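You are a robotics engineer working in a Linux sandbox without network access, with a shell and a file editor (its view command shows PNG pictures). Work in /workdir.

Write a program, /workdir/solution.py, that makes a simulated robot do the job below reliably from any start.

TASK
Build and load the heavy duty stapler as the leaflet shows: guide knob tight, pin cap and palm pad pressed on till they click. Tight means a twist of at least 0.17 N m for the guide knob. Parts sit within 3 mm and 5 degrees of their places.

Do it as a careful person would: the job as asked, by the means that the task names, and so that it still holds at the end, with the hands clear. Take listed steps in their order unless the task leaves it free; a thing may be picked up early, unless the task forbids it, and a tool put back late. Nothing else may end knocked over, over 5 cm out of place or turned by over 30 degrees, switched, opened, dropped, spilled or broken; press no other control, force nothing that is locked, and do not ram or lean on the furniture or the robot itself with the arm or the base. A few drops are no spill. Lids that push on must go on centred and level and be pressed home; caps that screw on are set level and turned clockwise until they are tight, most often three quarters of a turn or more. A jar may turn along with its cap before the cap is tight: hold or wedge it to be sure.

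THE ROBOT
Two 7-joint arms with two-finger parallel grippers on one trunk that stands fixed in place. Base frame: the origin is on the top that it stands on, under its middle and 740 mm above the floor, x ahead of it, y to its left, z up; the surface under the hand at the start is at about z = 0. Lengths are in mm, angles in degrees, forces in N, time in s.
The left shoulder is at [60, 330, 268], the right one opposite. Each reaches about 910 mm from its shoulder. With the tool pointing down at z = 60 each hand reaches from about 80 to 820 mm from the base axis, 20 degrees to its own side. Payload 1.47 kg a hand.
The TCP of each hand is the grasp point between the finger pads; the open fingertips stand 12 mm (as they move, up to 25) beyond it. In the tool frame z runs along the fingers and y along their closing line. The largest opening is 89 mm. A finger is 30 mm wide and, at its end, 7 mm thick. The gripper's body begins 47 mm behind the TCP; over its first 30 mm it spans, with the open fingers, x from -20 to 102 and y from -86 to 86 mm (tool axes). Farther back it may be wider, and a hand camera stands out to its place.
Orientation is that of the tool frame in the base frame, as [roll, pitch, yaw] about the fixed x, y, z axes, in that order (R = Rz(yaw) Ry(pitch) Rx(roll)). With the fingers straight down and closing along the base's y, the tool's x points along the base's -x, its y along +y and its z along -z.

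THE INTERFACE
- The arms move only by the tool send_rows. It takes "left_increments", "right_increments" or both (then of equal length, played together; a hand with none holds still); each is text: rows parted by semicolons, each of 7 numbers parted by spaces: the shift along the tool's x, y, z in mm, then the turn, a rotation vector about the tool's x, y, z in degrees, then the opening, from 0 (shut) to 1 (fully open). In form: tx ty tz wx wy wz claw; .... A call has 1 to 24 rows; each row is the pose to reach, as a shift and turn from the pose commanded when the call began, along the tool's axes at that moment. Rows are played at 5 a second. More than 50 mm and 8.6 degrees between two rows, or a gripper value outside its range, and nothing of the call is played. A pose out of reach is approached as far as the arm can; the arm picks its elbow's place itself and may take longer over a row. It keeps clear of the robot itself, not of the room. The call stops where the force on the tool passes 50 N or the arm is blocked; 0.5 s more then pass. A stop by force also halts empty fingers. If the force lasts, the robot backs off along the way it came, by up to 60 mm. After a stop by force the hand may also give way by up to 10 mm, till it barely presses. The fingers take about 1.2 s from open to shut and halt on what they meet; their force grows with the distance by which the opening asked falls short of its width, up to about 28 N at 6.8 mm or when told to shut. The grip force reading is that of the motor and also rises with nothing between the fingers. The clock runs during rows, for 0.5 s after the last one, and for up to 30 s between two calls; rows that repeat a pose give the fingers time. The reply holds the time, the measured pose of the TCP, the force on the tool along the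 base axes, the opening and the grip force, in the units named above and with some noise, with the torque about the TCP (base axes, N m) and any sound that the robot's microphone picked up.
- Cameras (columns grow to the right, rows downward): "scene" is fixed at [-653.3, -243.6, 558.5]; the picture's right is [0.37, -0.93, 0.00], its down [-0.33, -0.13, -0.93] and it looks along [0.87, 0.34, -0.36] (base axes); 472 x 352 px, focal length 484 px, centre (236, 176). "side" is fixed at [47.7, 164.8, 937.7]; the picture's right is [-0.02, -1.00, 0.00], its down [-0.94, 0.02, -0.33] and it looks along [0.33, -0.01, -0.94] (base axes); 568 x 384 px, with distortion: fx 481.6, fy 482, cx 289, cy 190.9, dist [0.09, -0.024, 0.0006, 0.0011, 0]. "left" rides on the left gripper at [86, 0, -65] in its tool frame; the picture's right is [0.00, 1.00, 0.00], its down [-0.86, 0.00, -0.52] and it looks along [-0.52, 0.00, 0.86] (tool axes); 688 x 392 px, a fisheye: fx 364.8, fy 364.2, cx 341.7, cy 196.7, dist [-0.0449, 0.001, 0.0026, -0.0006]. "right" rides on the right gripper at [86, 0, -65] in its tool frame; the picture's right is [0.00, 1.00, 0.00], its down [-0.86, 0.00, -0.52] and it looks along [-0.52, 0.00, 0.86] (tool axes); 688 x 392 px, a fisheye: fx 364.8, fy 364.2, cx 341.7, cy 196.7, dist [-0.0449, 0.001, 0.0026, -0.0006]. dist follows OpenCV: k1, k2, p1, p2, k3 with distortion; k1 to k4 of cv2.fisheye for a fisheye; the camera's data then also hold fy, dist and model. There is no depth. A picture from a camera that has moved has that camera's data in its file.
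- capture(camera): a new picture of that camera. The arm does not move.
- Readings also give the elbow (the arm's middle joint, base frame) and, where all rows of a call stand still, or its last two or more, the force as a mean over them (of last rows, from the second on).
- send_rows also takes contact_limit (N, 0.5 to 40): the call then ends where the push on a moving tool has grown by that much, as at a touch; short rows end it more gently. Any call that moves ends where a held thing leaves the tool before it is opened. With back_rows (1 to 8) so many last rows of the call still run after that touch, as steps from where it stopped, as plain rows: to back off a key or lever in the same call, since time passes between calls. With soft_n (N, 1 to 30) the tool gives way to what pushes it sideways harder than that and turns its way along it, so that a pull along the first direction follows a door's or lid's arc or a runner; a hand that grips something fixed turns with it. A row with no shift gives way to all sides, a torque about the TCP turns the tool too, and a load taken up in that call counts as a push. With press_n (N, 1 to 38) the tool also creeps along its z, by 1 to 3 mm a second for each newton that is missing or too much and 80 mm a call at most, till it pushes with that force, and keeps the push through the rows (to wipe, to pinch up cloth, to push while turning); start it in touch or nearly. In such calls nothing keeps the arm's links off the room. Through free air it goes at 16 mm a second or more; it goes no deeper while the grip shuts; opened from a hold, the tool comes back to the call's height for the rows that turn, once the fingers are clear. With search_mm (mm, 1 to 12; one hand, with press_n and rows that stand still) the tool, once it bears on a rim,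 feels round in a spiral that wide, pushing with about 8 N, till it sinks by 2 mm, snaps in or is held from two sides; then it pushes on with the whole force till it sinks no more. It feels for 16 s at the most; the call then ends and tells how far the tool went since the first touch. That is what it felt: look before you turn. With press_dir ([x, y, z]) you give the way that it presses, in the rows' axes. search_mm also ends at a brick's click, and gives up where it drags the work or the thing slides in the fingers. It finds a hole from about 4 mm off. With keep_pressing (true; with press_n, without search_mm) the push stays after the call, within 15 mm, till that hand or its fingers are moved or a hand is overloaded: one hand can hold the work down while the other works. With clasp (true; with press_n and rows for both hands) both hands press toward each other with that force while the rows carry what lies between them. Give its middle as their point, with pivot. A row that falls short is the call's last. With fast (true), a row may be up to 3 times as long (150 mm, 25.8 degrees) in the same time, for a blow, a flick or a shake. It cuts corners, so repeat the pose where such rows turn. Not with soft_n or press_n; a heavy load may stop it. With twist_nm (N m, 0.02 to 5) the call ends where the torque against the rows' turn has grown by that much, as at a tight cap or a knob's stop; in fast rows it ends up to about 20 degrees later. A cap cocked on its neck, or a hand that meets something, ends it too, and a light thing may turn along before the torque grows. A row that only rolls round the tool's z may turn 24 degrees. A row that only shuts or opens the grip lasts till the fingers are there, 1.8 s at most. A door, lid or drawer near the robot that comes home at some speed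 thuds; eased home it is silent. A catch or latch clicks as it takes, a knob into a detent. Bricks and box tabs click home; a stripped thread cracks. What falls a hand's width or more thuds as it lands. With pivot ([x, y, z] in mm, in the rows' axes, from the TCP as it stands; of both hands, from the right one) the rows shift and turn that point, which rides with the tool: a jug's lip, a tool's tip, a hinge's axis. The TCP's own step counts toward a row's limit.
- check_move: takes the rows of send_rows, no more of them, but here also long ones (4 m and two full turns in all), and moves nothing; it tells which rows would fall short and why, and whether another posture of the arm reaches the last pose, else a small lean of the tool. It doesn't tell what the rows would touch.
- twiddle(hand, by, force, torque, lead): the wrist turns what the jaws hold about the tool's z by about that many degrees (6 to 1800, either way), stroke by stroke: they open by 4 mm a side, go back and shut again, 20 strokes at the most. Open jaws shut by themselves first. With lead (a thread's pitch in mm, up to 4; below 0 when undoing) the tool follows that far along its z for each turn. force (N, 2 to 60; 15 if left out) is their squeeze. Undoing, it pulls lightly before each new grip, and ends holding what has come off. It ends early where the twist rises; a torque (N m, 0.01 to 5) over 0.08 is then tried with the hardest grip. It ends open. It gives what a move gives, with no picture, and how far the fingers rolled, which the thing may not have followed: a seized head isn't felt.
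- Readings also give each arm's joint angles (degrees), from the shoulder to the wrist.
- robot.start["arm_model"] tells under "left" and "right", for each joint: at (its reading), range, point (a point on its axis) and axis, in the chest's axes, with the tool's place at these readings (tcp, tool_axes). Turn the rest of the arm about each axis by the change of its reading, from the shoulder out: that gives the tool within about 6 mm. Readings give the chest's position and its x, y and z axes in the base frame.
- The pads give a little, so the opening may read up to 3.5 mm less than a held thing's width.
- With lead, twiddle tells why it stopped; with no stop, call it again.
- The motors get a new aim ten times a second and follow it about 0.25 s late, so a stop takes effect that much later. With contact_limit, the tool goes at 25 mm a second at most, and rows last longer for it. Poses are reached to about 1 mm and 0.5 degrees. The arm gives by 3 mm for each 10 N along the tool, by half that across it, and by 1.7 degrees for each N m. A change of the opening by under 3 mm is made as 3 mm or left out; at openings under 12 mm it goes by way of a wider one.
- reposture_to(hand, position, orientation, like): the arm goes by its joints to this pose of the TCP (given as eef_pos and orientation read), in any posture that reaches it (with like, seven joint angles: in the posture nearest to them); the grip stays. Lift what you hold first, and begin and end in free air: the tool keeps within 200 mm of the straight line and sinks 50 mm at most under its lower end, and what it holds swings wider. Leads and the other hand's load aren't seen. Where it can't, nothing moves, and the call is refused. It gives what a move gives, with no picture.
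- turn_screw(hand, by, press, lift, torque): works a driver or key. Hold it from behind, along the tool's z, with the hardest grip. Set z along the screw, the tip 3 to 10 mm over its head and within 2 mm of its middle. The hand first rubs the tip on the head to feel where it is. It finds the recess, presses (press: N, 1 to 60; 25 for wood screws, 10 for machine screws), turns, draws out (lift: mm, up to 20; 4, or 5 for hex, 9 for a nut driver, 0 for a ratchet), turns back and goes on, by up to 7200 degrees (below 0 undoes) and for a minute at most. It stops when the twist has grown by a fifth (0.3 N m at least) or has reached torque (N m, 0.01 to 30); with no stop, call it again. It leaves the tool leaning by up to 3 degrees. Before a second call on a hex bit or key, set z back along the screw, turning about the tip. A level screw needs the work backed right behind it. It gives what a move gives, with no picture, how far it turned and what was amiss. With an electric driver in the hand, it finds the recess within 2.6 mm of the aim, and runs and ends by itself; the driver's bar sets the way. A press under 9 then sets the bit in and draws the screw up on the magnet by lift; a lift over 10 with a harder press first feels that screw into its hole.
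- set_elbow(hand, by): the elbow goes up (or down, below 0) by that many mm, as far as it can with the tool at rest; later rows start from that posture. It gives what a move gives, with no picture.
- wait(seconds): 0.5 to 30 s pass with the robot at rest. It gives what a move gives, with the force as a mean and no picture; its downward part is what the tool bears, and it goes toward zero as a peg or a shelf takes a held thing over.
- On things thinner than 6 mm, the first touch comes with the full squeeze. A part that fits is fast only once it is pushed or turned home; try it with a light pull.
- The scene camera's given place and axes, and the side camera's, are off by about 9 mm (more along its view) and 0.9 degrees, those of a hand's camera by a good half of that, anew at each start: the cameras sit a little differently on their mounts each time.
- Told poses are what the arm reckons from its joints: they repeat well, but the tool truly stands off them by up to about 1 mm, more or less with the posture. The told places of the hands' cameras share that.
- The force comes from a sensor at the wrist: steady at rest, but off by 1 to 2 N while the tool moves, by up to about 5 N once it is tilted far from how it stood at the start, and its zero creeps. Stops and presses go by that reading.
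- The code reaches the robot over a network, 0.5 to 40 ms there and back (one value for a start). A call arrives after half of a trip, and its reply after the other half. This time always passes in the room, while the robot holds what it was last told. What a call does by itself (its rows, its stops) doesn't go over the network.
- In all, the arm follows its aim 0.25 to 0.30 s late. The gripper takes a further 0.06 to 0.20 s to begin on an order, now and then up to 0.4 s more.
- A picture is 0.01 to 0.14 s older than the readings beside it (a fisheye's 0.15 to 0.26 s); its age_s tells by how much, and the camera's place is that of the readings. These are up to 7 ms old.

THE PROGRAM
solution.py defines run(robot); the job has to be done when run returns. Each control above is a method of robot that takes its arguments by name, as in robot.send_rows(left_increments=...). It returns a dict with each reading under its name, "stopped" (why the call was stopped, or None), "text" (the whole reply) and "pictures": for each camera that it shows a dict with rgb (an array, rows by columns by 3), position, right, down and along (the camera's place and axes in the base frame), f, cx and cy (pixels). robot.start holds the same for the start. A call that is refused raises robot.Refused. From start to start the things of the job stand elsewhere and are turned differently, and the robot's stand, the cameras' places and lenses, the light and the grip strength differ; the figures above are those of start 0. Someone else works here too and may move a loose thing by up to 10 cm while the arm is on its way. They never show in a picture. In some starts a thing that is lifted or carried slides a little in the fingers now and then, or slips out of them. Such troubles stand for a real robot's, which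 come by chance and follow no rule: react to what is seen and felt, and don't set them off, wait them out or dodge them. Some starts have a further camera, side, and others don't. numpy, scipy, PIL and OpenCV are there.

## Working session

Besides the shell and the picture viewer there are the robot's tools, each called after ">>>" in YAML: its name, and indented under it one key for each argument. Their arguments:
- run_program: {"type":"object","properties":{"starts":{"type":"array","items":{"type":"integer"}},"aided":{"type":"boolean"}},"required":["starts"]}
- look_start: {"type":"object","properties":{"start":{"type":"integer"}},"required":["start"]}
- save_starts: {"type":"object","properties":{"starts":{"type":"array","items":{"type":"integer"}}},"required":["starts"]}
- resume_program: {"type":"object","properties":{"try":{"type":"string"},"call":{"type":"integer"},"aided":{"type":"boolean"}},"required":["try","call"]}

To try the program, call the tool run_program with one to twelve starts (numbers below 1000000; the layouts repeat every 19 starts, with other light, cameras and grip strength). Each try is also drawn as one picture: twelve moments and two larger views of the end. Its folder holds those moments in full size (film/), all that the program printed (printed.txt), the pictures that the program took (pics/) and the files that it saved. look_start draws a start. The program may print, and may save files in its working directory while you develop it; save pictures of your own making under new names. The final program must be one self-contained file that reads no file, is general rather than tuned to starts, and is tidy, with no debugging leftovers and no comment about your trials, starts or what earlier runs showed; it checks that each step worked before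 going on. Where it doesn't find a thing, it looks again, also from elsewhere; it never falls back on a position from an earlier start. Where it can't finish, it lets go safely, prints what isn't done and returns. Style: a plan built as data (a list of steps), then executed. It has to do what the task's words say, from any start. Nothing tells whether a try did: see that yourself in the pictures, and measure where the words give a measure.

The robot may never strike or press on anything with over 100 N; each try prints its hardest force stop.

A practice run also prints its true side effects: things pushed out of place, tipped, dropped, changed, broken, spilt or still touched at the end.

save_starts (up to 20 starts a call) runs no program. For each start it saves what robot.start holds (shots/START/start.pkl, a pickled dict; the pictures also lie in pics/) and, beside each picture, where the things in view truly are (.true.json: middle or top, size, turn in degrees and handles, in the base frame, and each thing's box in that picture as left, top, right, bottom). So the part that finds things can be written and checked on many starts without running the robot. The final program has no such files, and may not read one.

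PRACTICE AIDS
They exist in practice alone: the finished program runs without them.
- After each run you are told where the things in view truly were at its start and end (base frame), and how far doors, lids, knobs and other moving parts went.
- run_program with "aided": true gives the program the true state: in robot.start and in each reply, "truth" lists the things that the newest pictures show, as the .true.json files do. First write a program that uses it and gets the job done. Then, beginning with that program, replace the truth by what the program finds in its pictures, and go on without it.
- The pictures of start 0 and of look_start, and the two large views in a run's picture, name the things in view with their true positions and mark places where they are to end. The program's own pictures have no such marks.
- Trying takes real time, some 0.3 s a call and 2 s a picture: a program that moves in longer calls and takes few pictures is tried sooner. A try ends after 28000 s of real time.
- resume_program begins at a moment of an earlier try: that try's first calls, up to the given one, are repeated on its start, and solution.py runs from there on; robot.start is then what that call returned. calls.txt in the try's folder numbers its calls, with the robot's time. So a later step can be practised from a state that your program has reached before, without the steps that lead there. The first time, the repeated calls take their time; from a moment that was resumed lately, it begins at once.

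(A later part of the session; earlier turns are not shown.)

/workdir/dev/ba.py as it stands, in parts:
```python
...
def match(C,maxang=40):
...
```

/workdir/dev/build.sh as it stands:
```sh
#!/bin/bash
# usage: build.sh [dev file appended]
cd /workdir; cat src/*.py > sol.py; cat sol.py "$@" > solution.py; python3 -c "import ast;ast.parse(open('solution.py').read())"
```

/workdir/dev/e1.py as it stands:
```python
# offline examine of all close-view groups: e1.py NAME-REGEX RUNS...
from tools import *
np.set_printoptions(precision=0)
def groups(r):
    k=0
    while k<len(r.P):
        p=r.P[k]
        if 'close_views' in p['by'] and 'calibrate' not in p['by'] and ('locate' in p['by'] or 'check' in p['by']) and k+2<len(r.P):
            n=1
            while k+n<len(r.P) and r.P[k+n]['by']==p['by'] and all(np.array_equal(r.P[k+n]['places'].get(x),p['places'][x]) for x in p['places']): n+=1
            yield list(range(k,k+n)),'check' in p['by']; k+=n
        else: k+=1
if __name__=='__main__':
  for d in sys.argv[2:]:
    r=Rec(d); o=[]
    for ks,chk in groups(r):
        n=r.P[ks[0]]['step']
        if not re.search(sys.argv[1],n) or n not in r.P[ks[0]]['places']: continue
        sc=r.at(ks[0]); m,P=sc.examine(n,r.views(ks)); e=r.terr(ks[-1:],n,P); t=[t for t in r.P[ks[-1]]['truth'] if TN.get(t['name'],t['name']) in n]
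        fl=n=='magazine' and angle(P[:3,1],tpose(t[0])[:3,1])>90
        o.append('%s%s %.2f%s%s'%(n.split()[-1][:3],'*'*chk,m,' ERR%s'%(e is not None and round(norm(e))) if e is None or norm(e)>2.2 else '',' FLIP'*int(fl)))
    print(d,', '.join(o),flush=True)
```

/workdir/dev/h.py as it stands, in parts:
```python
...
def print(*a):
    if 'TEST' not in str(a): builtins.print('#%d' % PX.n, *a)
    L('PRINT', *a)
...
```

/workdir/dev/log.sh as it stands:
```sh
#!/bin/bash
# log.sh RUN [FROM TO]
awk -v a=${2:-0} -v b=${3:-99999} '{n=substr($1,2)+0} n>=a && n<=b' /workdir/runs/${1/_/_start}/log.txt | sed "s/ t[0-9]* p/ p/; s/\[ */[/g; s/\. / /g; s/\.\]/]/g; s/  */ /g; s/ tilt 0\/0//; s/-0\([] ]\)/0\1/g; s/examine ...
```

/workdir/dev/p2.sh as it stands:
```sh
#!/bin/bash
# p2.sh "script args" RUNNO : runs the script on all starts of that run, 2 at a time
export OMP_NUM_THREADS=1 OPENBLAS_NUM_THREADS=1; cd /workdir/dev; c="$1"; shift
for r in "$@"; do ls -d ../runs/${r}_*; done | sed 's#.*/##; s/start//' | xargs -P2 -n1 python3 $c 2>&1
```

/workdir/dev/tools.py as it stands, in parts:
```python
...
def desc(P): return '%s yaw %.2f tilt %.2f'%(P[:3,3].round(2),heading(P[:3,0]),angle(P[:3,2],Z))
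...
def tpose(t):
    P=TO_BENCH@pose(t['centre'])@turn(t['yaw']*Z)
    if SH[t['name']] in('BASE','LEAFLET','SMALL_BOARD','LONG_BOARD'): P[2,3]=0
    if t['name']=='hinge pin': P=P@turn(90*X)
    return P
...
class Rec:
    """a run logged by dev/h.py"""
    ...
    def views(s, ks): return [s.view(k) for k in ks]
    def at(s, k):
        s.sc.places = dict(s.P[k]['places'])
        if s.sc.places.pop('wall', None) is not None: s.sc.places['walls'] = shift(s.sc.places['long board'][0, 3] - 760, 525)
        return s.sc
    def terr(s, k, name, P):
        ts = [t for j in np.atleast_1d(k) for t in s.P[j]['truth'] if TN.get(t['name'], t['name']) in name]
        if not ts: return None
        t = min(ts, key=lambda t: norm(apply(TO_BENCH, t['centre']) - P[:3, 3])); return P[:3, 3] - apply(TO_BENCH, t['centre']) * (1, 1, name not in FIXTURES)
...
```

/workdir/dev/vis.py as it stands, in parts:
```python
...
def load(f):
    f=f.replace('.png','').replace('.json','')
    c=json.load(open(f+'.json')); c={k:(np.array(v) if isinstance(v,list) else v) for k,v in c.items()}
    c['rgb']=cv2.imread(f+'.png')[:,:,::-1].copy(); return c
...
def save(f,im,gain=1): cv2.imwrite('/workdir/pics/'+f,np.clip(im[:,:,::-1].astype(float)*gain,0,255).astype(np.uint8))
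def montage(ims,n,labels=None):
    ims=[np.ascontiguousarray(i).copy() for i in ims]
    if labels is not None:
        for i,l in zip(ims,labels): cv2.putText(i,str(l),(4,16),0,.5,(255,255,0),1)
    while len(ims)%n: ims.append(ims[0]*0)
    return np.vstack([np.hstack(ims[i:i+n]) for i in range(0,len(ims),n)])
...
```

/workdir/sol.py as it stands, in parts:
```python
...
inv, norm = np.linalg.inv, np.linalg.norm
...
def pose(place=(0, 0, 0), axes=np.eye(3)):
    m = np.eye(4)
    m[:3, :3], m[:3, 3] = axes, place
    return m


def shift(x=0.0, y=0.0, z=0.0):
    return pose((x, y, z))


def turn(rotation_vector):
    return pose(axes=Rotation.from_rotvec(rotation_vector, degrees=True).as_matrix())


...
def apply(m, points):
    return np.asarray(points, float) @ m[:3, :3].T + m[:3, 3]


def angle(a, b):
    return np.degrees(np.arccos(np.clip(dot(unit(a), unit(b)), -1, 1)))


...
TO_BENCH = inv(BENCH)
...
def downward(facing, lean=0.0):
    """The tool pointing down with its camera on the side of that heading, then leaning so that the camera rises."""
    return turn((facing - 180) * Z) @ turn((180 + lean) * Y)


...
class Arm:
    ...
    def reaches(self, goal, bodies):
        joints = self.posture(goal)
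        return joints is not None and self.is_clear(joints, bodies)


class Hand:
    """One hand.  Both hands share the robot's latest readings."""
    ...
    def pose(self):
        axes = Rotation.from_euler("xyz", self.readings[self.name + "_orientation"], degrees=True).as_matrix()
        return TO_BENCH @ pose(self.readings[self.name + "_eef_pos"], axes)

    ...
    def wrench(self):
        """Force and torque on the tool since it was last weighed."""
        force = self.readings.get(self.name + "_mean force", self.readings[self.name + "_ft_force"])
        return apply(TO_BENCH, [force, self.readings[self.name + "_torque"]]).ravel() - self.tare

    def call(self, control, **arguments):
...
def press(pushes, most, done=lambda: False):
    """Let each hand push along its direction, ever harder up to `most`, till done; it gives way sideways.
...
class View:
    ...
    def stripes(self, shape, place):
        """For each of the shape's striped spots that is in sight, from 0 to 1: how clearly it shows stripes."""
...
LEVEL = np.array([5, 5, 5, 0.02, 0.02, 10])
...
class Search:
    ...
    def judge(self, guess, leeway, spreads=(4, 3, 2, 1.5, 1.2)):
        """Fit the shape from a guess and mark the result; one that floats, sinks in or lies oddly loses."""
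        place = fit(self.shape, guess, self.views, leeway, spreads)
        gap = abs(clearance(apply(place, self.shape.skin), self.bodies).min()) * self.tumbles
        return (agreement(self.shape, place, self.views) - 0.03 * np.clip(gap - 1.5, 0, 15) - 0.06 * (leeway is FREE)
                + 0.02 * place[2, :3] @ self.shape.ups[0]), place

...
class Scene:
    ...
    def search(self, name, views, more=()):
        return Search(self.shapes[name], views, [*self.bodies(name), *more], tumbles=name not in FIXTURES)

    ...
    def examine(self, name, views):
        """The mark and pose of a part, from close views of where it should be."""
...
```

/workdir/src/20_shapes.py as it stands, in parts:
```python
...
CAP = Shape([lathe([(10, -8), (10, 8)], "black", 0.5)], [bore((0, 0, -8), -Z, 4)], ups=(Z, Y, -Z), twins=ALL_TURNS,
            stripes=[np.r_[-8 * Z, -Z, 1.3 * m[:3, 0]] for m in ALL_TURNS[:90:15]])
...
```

```bash
cd /workdir/dev && cat > e7.py <<'E'
# cap: best mark, and the mark of the flipped pose
from e1 import *
for d in sys.argv[1:]:
    r=Rec(d); o=[]
    for ks,chk in groups(r):
        n=r.P[ks[0]]['step']
        if n!='pin cap': continue
        sc=r.at(ks[0]); t=[t for t in r.P[ks[-1]]['truth'] if t['name']==n]
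        if chk: sc.places[n]=sc.places['base']@STEP[n].home
        if n not in sc.places or not t or norm(tpose(t[0])[:3,3]-sc.places[n][:3,3])>40: continue
        V=r.views(ks); m,P=sc.examine(n,V); s=sc.search(n,V); m2,P2=s.judge(P@turn(180*X),LEVEL)
        st=lambda P:np.mean([x for v in s.views for x in v.stripes(CAP,P)] or [np.nan])
        o.append('%s%.2f/%.2f s%.2f/%.2f t%.0f/%d e%.1f'%('*'*chk,m,m2,st(P),st(P2),angle(P[:3,2],Z),t[0]['tilt'],norm(r.terr(ks[-1:],n,P))))
    print(d,'g%.1f'%V[0].grain if o else '',' | '.join(o).replace('nan','-'),flush=True)
E
./p2.sh e7.py 032; python3 e7.py 031_17
```

```text
032_1140 g0.9 1.05/0.48 s-/0.00 t0/0 e0.6 | *0.44/0.12 s-/0.00 t90/90 e0.5
032_1167 g0.7 1.10/0.47 s-/0.00 t0/0 e0.6 | 1.39/0.91 s0.69/- t180/180 e1.0 | 1.01/0.89 s0.19/- t90/88 e0.8 | 0.99/0.88 s0.18/- t90/88 e0.7 | 1.22/1.01 s0.28/- t90/88 e0.5 | 1.46/0.99 s0.69/- t180/180 e0.7 | 1.47/0.99 s0.70/- t180/180 e0.8
032_1187 g0.7 1.00/0.41 s-/0.00 t0/0 e0.5 | *0.44/0.13 s-/0.00 t90/90 e1.0 | 0.45/0.13 s-/0.00 t90/90 e1.0 | 0.45/0.13 s-/0.00 t90/90 e1.1
032_1229  
032_1208 g0.9 1.04/0.49 s-/0.00 t0/0 e0.9 | 0.93/0.42 s-/0.00 t90/88 e1.2 | 0.91/0.43 s-/0.00 t90/88 e1.1 | 1.07/0.48 s-/0.00 t0/0 e1.0 | *0.44/0.13 s-/0.00 t90/90 e1.6
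032_1249 g1.2 1.03/0.50 s-/0.00 t0/0 e1.3 | *0.58/0.57 s-/- t90/90 e32.5 | 0.32/0.11 s-/0.00 t90/90 e1.4 | 0.40/0.08 s-/0.00 t0/90 e37.1
032_1269 g1.2 1.08/0.39 s-/0.00 t0/0 e0.6 | *0.47/0.05 s-/0.00 t90/90 e0.7
032_1294 g0.8 1.04/0.38 s-/0.00 t0/0 e0.6 | *0.46/0.13 s-/0.00 t90/90 e0.4
032_1285 g1.2 1.04/0.46 s-/0.00 t0/0 e0.6 | *0.44/0.14 s-/0.00 t90/90 e0.8 | 0.40/0.16 s-/0.00 t90/90 e0.7 | 0.33/0.24 s0.11/- t180/90 e2.5 | 0.40/0.18 s-/0.01 t90/90 e0.9
032_1321 g1.3 1.05/0.41 s-/0.00 t0/0 e0.8 | *0.62/0.13 s-/0.00 t90/90 e0.5
032_1331 g1.3 1.08/0.40 s-/0.00 t0/0 e0.5 | *0.59/0.14 s-/0.00 t90/90 e0.4
032_1367 g0.9 1.10/0.50 s-/0.00 t0/0 e1.2 | *0.63/0.13 s-/0.00 t90/90 e1.1
031_17 g0.8 0.83/0.45 s-/0.00 t24/32 e1.5 | *0.55/0.14 s-/0.00 t90/90 e1.3
```

```bash
cd /workdir && cat runs/0*/log.txt | grep heard | awk '{$1=$2=$3="";print}' | sort | uniq -c; cat > dev/x1.py <<'E'

def run(robot):
    np.set_printoptions(suppress=True, precision=1, linewidth=200)
    import pickle
    st = pickle.load(open('/workdir/runs/032_start1167/state_10.pkl', 'rb'))
    rd = st['start'] | dict(robot.start)
    l, r = Hand(robot, 'left', rd), Hand(robot, 'right', rd)
    def show(tag):
        t = {x['name']: (apply(TO_BENCH, x['centre']), x['tilt']) for x in (rd.get('truth') or []) if x['name'] in ('pin cap', 'hinge pin')}
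        print(tag, l.pose[:3, 3], l.wrench[:3], r.pose[:3, 3], r.wrench[:3], r.joints, t, rd.get('heard'), rd['stopped'])
    show('start')
    robot.capture(camera='left'); rd.update(robot.capture(camera='right')); show('cap')
    l.call('wait', seconds=0.5); show('wait')
    l.tare[:3] = 0.2, -0.5, -0.6; r.tare[:3] = 0.3, 0.2, 0.2
    way = st['scene'][0]['base'][:3, 0]
    try: press({l: way, r: -way}, 43, lambda: show('press') or 'heard' in rd)
    except Trouble as e: print(e); show('stop')
    rd.update(robot.capture(camera='left')); show('end')
E
bash dev/build.sh dev/x1.py
```

```text
     30    heard snap
      9    heard thud
```

>>> resume_program:
  try: "032_start1167"
  call: 1022
  aided: true

```text
start 1167: the program ran to its end; ended at 1604 s after 64 calls; force stops 0; side effects: hd base is still touched; hd magazine is still touched; hd lever is still touched; picture: runs/033_start1167/film.png
truly, at the start (base frame, mm): stapler base middle [359.0, 142.0, 42.0], turned -138.0 degrees; anvil middle [377.0, 496.0, 5.0], turned 100.0 degrees; paper guide middle [548.0, 284.0, 23.0], turned 32.0 degrees; return spring middle [587.0, 212.0, 9.0], turned -136.0 degrees; staple magazine middle [243.0, 51.0, 30.0], turned -135.0 degrees; copper staple strip middle [451.0, 372.0, 18.0], turned -177.0 degrees; copper staple strip middle [482.0, 320.0, 18.0], turned -135.0 degrees; sprung pusher middle [445.0, 283.0, 19.0], turned -135.0 degrees; stapler lever middle [196.0, 9.0, 48.0], turned -135.0 degrees; hinge pin middle [383.0, 333.0, 24.0], turned -45.0 degrees; guide knob middle [496.0, 154.0, 11.0], turned 34.0 degrees; pin cap middle [424.0, 222.0, 16.0], turned -135.0 degrees; palm pad middle [529.0, 390.0, 13.0], turned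 134.0 degrees; stapler leaflet middle [537.0, -61.0, 133.0], turned -133.0 degrees; long parts board middle [223.0, 32.0, 13.0], turned -135.0 degrees; small parts board middle [460.0, 297.0, 13.0], turned -135.0 degrees
truly, at the end (base frame, mm): stapler base middle [358.0, 142.0, 42.0], turned -136.0 degrees; anvil middle [271.0, 232.0, 23.0], turned -137.0 degrees; paper guide middle [303.0, 199.0, 23.0], turned -136.0 degrees; return spring middle [322.0, 178.0, 36.0], turned -30.0 degrees; staple magazine middle [357.0, 140.0, 64.0], turned -136.0 degrees; copper staple strip middle [321.0, 178.0, 67.0], turned -134.0 degrees; copper staple strip middle [289.0, 211.0, 67.0], turned -136.0 degrees; sprung pusher middle [362.0, 136.0, 67.0], turned -136.0 degrees; stapler lever middle [356.0, 144.0, 90.0], turned -136.0 degrees; hinge pin middle [437.0, 54.0, 69.0], turned -46.0 degrees; guide knob middle [304.0, 199.0, 35.0], turned -123.0 degrees; pin cap middle [488.0, 67.0, 8.0], turned -71.0 degrees; palm pad middle [529.0, 390.0, 13.0], turned 134.0 degrees; stapler leaflet middle [537.0, -61.0, 133.0], turned -133.0 degrees; long parts board middle [223.0, 32.0, 13.0], turned -135.0 degrees; small parts board middle [460.0, 297.0, 13.0], turned -135.0 degrees
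0.7  -3.4] [-286.7  275.3   45.4] [34.1 -2.8  1.8] [  43.5   18.3    1.5  127.1   -1.1   34.3 -144.3] {'hinge pin': (array([-347.2,  270.8,   69. ]), 90), 'pin cap': (array([-392.4,  297.7,    8. ]), 180)} None None
press [-366.1  258.    59.2] [-31.6   1.   -4.2] [-286.9  275.6   45.4] [34.2 -2.3  1.8] [  43.5   18.3    1.6  127.1   -1.1   34.3 -144.5] {'hinge pin': (array([-347.2,  270.8,   69. ]), 90), 'pin cap': (array([-392.4,  297.7,    8. ]), 180)} None None
press [-365.5  257.2   58.6] [-32.7  -1.6  -2. ] [-286.9  275.5   45.5] [35.2 -2.5  0.9] [  43.4   18.3    1.6  127.    -1.1   34.4 -144.6] {'hinge pin': (array([-347.2,  270.8,   69. ]), 90), 'pin cap': (array([-392.4,  297.7,    8. ]), 180)} None None
press [-364.4  256.4   57.5] [-33.2   1.5  -4.2] [-287.   275.6   45.5] [35.7 -2.5  1. ] [  43.4   18.3    1.6  127.    -1.1   34.3 -144.6] {'hinge pin': (array([-347.2,  270.8,   69. ]), 90), 'pin cap': (array([-392.4,  297.7,    8. ]), 180)} None None
press [-363.7  255.7   56.4] [-34.2   1.1  -3.9] [-286.9  275.2   45.9] [38.4 -2.5  2.1] [  43.5   18.4    1.6  126.8   -1.1   34.8 -144.4] {'hinge pin': (array([-347.2,  270.8,   69. ]), 90), 'pin cap': (array([-392.4,  297.7,    8. ]), 180)} None None
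press [-363.2  255.5   55.9] [-34.8  -1.1  -1.9] [-286.9  275.3   46.1] [37.4 -2.4  0.1] [  43.5   18.4    1.6  126.7   -1.1   34.9 -144.3] {'hinge pin': (array([-347.2,  270.8,   69. ]), 90), 'pin cap': (array([-392.4,  297.7,    8. ]), 180)} None None
press [-362.8  254.9   55.2] [-35.9   1.5  -3.9] [-286.9  275.3   46.1] [38.2 -3.7  0.9] [  43.5   18.4    1.6  126.7   -1.3   34.8 -144.1] {'hinge pin': (array([-347.2,  270.8,   69. ]), 90), 'pin cap': (array([-392.4,  297.7,    8. ]), 180)} None None
press [-362.7  254.8   55. ] [-37.2   1.5  -2.7] [-286.9  275.3   46.1] [38.6 -3.8  1. ] [  43.5   18.4    1.6  126.7   -1.3   34.9 -144.2] {'hinge pin': (array([-347.2,  270.8,   69. ]), 90), 'pin cap': (array([-392.4,  297.7,    8. ]), 180)} None None
press [-362.5  254.7   54.7] [-39.6   0.6  -1.1] [-286.9  275.1   46. ] [39.5 -2.8  2.2] [  43.2   18.4    1.8  126.8   -0.8   34.7 -144.7] {'hinge pin': (array([-347.2,  270.8,   69. ]), 90), 'pin cap': (array([-392.4,  297.7,    8. ]), 180)} None None
end [-362.5  254.7   54.7] [-39.6   0.6  -1.1] [-286.9  275.1   46. ] [39.5 -2.8  2.2] [  43.2   18.4    1.8  126.8   -0.8   34.7 -144.7] {'hinge pin': (array([-347.2,  270.8,   69. ]), 90), 'pin cap': (array([-392.4,  297.7,    8. ]), 180)} None None
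```

```bash
cd /workdir; head -8 runs/033_start1167/printed.txt | sed 's/array//g; s/  */ /g' | cut -c1-260; ls runs/033_start1167/pics; dev/py <<'E'
fs=sorted(glob.glob('/workdir/runs/033_start1167/pics/*.png'))
save('a.png',montage([cv2.cvtColor(cv2.imread(f),cv2.COLOR_BGR2RGB) for f in fs[:4]],2))
E
```

```text
start [-414.4 274.6 75.8] [-0.7 -0.3 -0.6] [-287.7 275.6 44.1] [1.1 0.4 0.5] [ 44.3 18.7 0.7 126.8 -0.5 34.3 -144.6] {'hinge pin': (([-344.4, 270.8, 68. ]), 90), 'pin cap': (([-379.7, 272.2, 67. ]), 90)} None stopped in row 9 (left hand): the force on the tool
cap [-414.4 274.6 75.8] [-0.7 -0.3 -0.6] [-287.7 275.6 44.1] [1.1 0.4 0.5] [ 44.3 18.7 0.7 126.8 -0.5 34.3 -144.6] {'hinge pin': (([-340.8, 270.1, 68. ]), 90), 'pin cap': (([-389.6, 296.3, 9. ]), 177)} None None
wait [-415.5 275.2 75.6] [-0. -0.5 -0.5] [-283.9 275.1 41.7] [ 7.4 -0.7 -0.2] [ 44.3 18.5 0.8 127.6 -0.6 33.8 -144.6] {'hinge pin': (([-340.8, 270.1, 68. ]), 90), 'pin cap': (([-389.6, 296.3, 8. ]), 180)} None None
press [-413.7 275.1 75.3] [-0.2 0.1 0.2] [-287.3 275.8 44.5] [3.6 1. 0.1] [ 44.1 18.4 0.9 127.1 -0.4 33.9 -144.7] {'hinge pin': (([-348.6, 269.4, 68. ]), 90), 'pin cap': (([-392.4, 297.7, 8. ]), 180)} None None
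press [-412.5 275.3 75.5] [-0.2 0.4 0.3] [-286.2 276. 43.6] [4.5 1.1 0.9] [ 43.9 18.6 1. 126.9 -0.3 34.5 -145.1] {'hinge pin': (([-348.6, 269.4, 68. ]), 90), 'pin cap': (([-392.4, 297.7, 8. ]), 180)} None None
press [-411.5 275.2 75.4] [-0.2 0.4 0.2] [-286.2 276.2 43.9] [4.6 0.9 0.5] [ 44.1 18.6 0.9 126.8 -0.8 34.7 -144.9] {'hinge pin': (([-348.6, 269.4, 68. ]), 90), 'pin cap': (([-392.4, 297.7, 8. ]), 180)} None None
press [-409.8 275.1 75.2] [-0.1 0.5 0.2] [-286.2 275.9 43.5] [ 4.1 -0.6 0.5] [ 44.1 18.6 0.9 127.1 -0.8 34.2 -144.7] {'hinge pin': (([-348.6, 269.4, 68. ]), 90), 'pin cap': (([-392.4, 297.7, 8. ]), 180)} None None
press [-408.8 275. 75.4] [-0.1 0.5 -0. ] [-286.3 276. 43.6] [ 4.1 -0.7 0.5] [ 44.1 18.6 0.9 127.1 -0.8 34.2 -144.7] {'hinge pin': (([-348.6, 269.4, 68. ]), 90), 'pin cap': (([-392.4, 297.7, 8. ]), 180)} None None
1086_left.json
1086_left.png
1087_right.json
1087_right.png
1150_left.json
1150_left.png
```

View /workdir/pics/a.png

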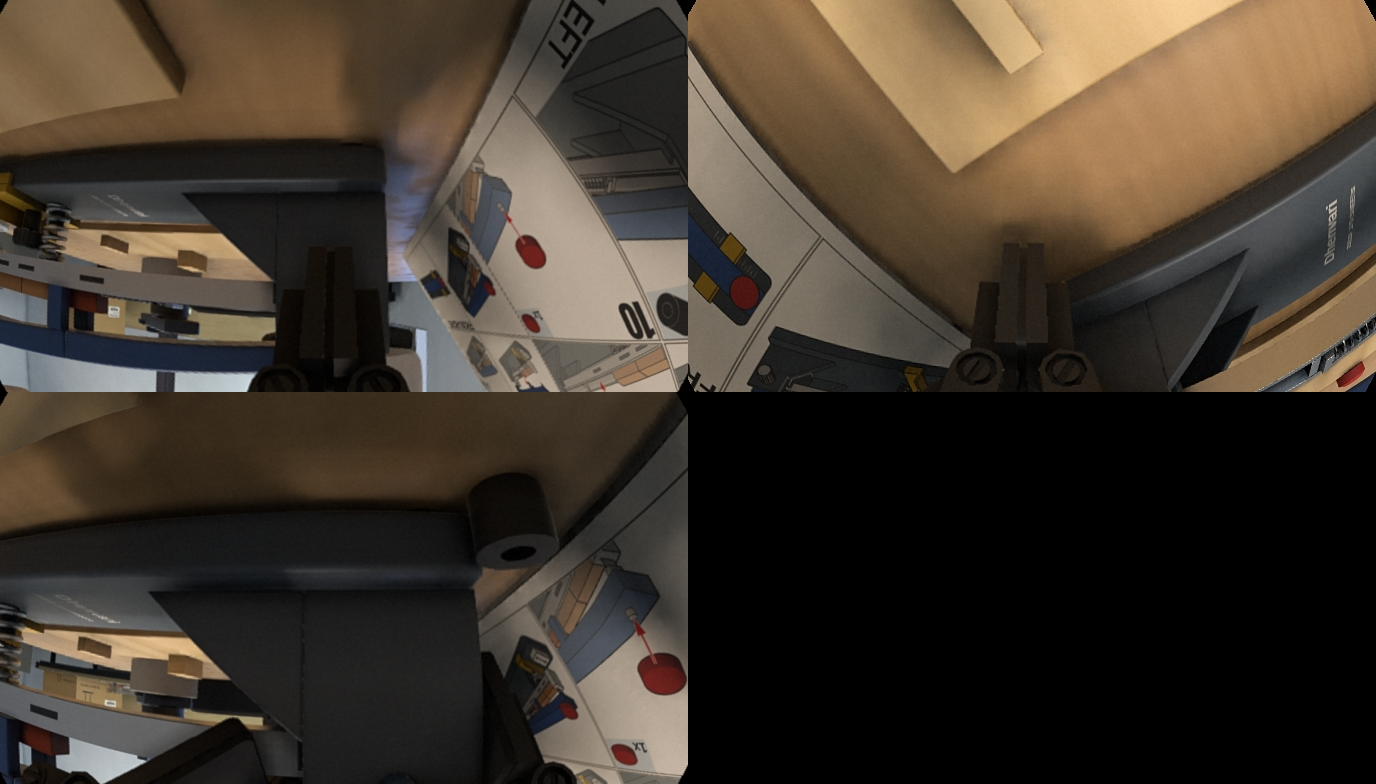

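```bash
cd /workdir && dev/log.sh 032_1229 0 520 | head -60; cat runs/032_start1229/printed.txt | cut -c1-200
```

```text
#1 p0 STEP 0 anvil
#29 p7 base -360.55 152.71 -0.00 yaw 2.03 err[0.1 0 0 ]
#99 p23 base -378.59 60.73 -0.68 yaw 4.41 err[-0.3 0.6 -0.7]
#99 p23 survey missing [] cpu 102
#146 p32 base -378.37 60.78 0.22 yaw 4.44 err[-0.1 0.7 0.2]
#146 p32 base -378.39 60.72 -0.00 yaw 4.35 err[-0.1 0.6 0 ]
#146 p32 survey missing [] cpu 105
#162 p35 ex anvil 1.21 [87 91 18] [-687.5 36 5.1] err[-0.2 0.6 0.1] 
#162 p35 grasp c23 w26/40 f133 l-20>f184 l-20
#176 p37 load slid 0.1 err[0.3 0.2 0.1] w26.0
#178 p37 adv at [-0.8 -0.2 0 ]
#199 p40 base -378.45 60.56 -0.16 yaw 4.30 err[-0.1 0.5 -0.2]
#199 p40 ex anvil 1.64 [94 8 0] [-369.8 -63.2 23 ] err[-0.6 0.5 0 ] HOME [-0.6 0 0.2] 0.3
#199 p40 STEP 1 paper guide
#216 p43 ex paper guide 0.99 [54 85 0] [-621.9 235.1 13.1] err[-0.4 -0.3 0.1] tilt 0/1 
#216 p43 grasp None
#216 p43 grasp c0 w80/89 f128 l0>f135 l0
#245 p47 ex paper guide 1.00 [64 68 0] [-639.7 -109.5 11.9] err[0.2 0.1 -0.1] 
#245 p47 grasp c15 w80/89 f315 l-10>f94 l-10
#260 p49 load slid 0.6 err[0.3 0.2 0 ] w80.0
#262 p49 adv at [-0.1 0.2 0.7]
#281 p52 base -378.49 60.85 0.11 yaw 4.31 err[-0.2 0.7 0.1]
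#281 p52 ex paper guide 0.95 [61 45 0] [-372.7 -17.2 23.1] err[-0.1 0.4 0.1] HOME [-0.1 -0.3 0 ] 0.2
#281 p52 STEP 2 guide knob
#296 p55 ex guide knob 0.77 [42 81 11] [-457.5 203.1 21.1] err[0 0.2 1.1] 
#296 p55 grasp None
#296 p55 grasp c0 w25/39 f143 l0>f135 l0
#322 p59 ex guide knob 0.90 [48 89 6] [-639.5 -109.2 13.1] err[-0.3 -0.3 1.1] 
#322 p59 grasp None
#322 p59 grasp c0 w25/39 f126 l0>f135 l0
#350 p63 ex guide knob 0.91 [48 90 5] [-640.2 -109.8 13 ] err[-0.3 -0.2 1 ] 
#350 p63 grasp None
#350 p63 grasp c0 w25/39 f125 l0>f135 l0
#378 p67 ex guide knob 0.91 [49 89 6] [-640.4 -110.3 13.1] err[-0.5 -0.7 1.1] 
#378 p67 grasp None
#378 p67 grasp c0 w25/39 f134 l0>f135 l0
#406 p71 ex guide knob 0.91 [48 89 5] [-640.3 -110.9 12.8] err[-0.4 0.1 0.8] 
#406 p71 grasp None
#406 p71 grasp c0 w25/39 f136 l0>f135 l0
#434 p75 ex guide knob 0.91 [49 90 6] [-640.4 -110.1 12.7] err[0.2 0.2 0.7] 
#434 p75 grasp None
#434 p75 grasp c0 w25/39 f138 l0>f135 l0
#449 p76 PRINT guide knob: it does not stay the right way up
#464 p79 ex guide knob 0.90 [47 89 5] [-640.7 -110.1 13 ] err[-0.1 0.2 1 ] 
#517 p91 base -378.45 60.73 -0.01 yaw 4.32 err[-0.1 0.6 0 ]
#517 p91 ex paper guide 0.99 [62 53 0] [-372.8 -17.3 23.1] err[-0.1 0.4 0.1] HOME [-0.2 -0.2 0.2] 0.2
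#449 guide knob: it does not stay the right way up
#683 guide knob: it does not stay the right way up
#947 guide knob: it does not stay the right way up
#1181 guide knob: it does not stay the right way up
#1183 FAILED guide knob
#1183 t1706 pics 201 real 2274 cpu 244
```

View /workdir/runs/032_start1229/film.png

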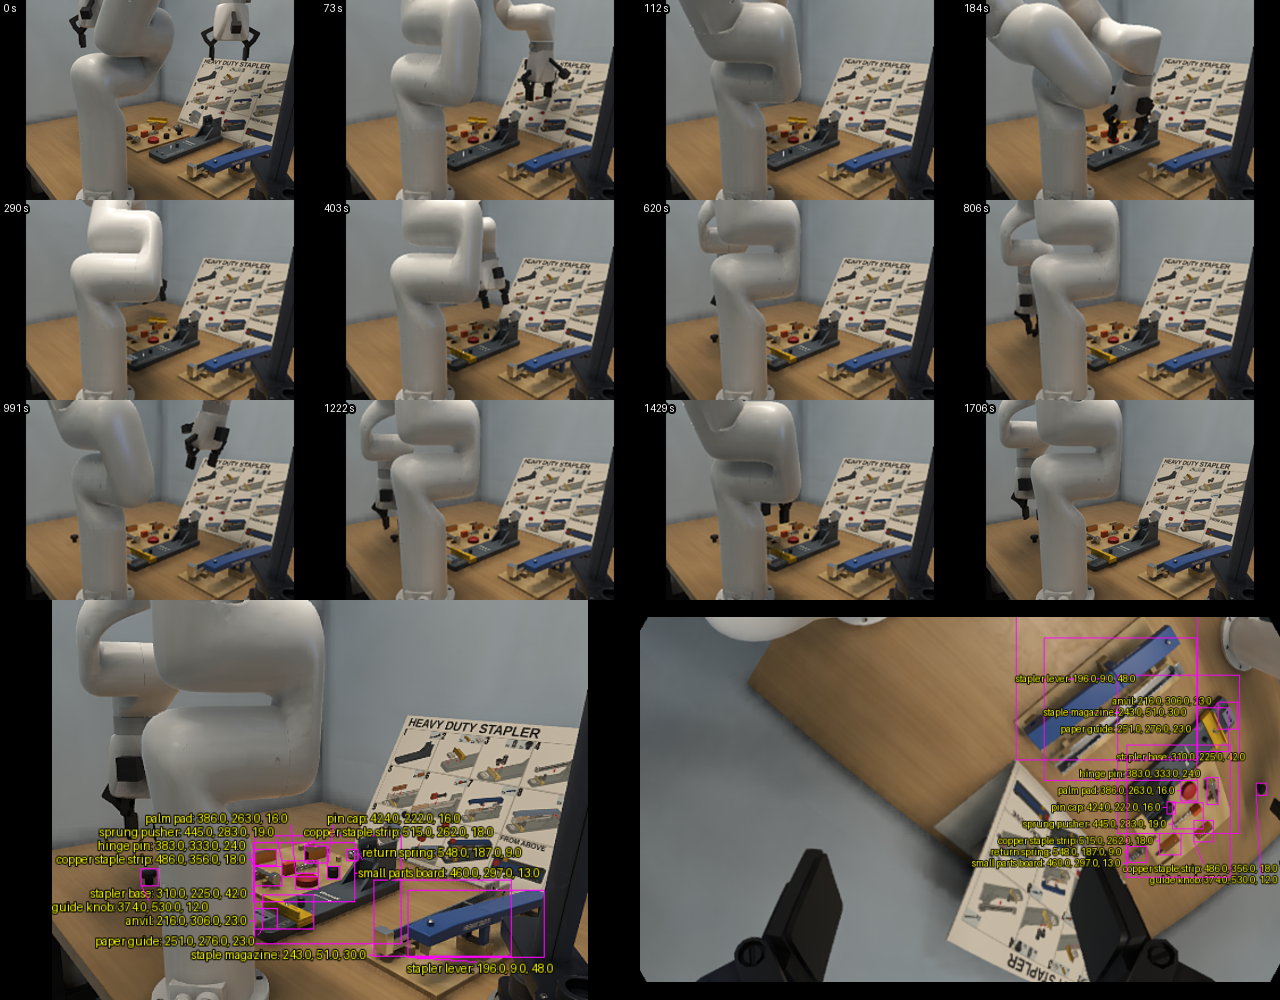

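```bash
cd /workdir && dev/py <<'E'
R=Rec('032_1229'); sc=R.at(60); arm=R.hand.arm
B=[(SHAPES[n],sc.places[n]) for n in ('robot','leaflet','walls')]
print(desc(sc.places['leaflet']),desc(sc.places['long board']),desc(sc.places['small board']))
for name,p in (('knob',(0,-78,57)),('pad',(0,-120,150)),('anvil',(0,-124,45)),('strip',(0,-98,92))):
    o=[]
    for x in range(-400,-229,20):
        ys=[y for y in range(200,0,-5) if arm.reaches(shift(x,y)@pose(p)@downward(180),B)]
        o.append(min(ys))
    print(name,o)
E
grep -c . dev/lay.txt; grep -i base dev/lay.txt | cut -c1-60 | head -20; grep -h "no longer" runs/0*/printed.txt | sort | uniq -c
```

```text
[-369.99  411.97   -0.  ] yaw -0.37 tilt 0.00 [-179.56  135.75    0.  ] yaw 0.09 tilt 0.00 [-535.86  115.09    0.  ] yaw 0.02 tilt 0.00
knob [65, 80, 90, 95, 100, 105, 105, 105, 100]
pad [5, 25, 45, 55, 65, 70, 70, 70, 70]
anvil [115, 125, 135, 145, 150, 150, 155, 155, 150]
strip [70, 80, 95, 100, 105, 110, 110, 110, 110]
323
  stapler base         [352.0, 133.0, 42.0] [72.0, 280.0, 84
  stapler base         [331.0, 127.0, 42.0] [72.0, 280.0, 84
  stapler base         [337.0, 124.0, 42.0] [72.0, 280.0, 84
  stapler base         [354.0, 145.0, 42.0] [72.0, 280.0, 84
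  stapler base         [347.0, 152.0, 42.0] [72.0, 280.0, 84
  stapler base         [349.0, 133.0, 42.0] [72.0, 280.0, 84
  stapler base         [341.0, 141.0, 42.0] [72.0, 280.0, 84
  stapler base         [339.0, 119.0, 42.0] [72.0, 280.0, 84
  stapler base         [359.0, 142.0, 42.0] [72.0, 280.0, 84
  stapler base         [333.0, 136.0, 42.0] [72.0, 280.0, 84
  stapler base         [337.0, 129.0, 42.0] [72.0, 280.0, 84
  stapler base         [355.0, 145.0, 42.0] [72.0, 280.0, 84
  stapler base         [307.0, 98.0, 42.0] [72.0, 280.0, 84.
  stapler base         [363.0, 147.0, 42.0] [72.0, 280.0, 84
  stapler base         [340.0, 146.0, 42.0] [72.0, 280.0, 84
  stapler base         [343.0, 135.0, 42.0] [72.0, 280.0, 84
  stapler base         [336.0, 128.0, 42.0] [72.0, 280.0, 84
  stapler base         [361.0, 145.0, 42.0] [72.0, 280.0, 84
  stapler base         [337.0, 143.0, 42.0] [72.0, 280.0, 84
      1 #1028 pin cap: it is no longer where it was
      1 #1032 return spring: it is no longer where it was
      1 #1037 return spring: it is no longer where it was
      1 #1126 return spring: it is no longer where it was
      1 #1136 return spring: it is no longer where it was
      1 #1176 return spring: it is no longer where it was
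      1 #1240 return spring: it is no longer where it was
      1 #1292 return spring: it is no longer where it was
      1 #1304 return spring: it is no longer where it was
      1 #1388 return spring: it is no longer where it was
      1 #1412 return spring: it is no longer where it was
      1 #1426 return spring: it is no longer where it was
      1 #1483 return spring: it is no longer where it was
      1 #1559 magazine: it is no longer where it was
      1 #1575 return spring: it is no longer where it was
      1 #240 anvil: it is no longer where it was
      1 #582 guide knob: it is no longer where it was
      1 #787 return spring: it is no longer where it was
      1 #825 pin cap: it is no longer where it was
      1 #853 pin cap: it is no longer where it was
      1 #877 return spring: it is no longer where it was
      1 #88 anvil: it is no longer where it was
      1 #881 pin cap: it is no longer where it was
      1 #995 return spring: it is no longer where it was
```

```bash
cd /workdir && dev/py <<'E'
import ast
rows={}
for l in open('/workdir/dev/lay.txt'):
    m=re.match(r'\s+(stapler base|stapler leaflet|long parts board|small parts board)\s+(\[.*?\])',l)
    if m: rows.setdefault(m[1],[]).append(apply(TO_BENCH,ast.literal_eval(m[2]))[:2].round().astype(int))
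for k,v in rows.items(): print(k,*[f'{a},{b}' for a,b in v])
E
dev/log.sh 032_1167 60 140 | grep -v base
```

```text
long parts board -180,135 -180,135 -180,135 -180,135 -180,135 -180,135 -180,135 -180,135 -180,135 -187,142 -180,135 -180,135 -129,135 -180,135 -180,135 -180,135 -180,135 -180,135 -183,136
small parts board -535,115 -535,115 -535,115 -535,115 -535,115 -535,115 -535,115 -535,115 -535,115 -535,115 -535,115 -535,115 -485,115 -535,115 -535,115 -535,115 -514,124 -535,115 -535,115
stapler base -343,155 -324,144 -326,151 -353,148 -353,138 -341,153 -341,141 -324,156 -354,153 -332,139 -330,147 -354,148 -286,148 -361,153 -344,137 -338,147 -328,147 -358,153 -339,137
stapler leaflet -352,426 -300,414 -338,420 -289,416 -321,412 -299,418 -346,410 -365,414 -337,423 -388,412 -300,413 -453,424 -271,422 -375,411 -413,423 -405,411 -352,414 -317,420 -390,409
#68 p16 survey missing [] cpu 100
#81 p19 ex anvil 1.25 [95 91 24] [-617.9 -84 5.4] err[-0.6 0.2 0.4] 
#81 p19 grasp c6 w26/40 f55 l0>f177 l0
#88 p20 PRINT anvil: it is no longer where it was
#104 p23 ex anvil 1.55 [110 87 0] [-664.3 -36.1 5.3] err[-0.3 0 0.3] 
```

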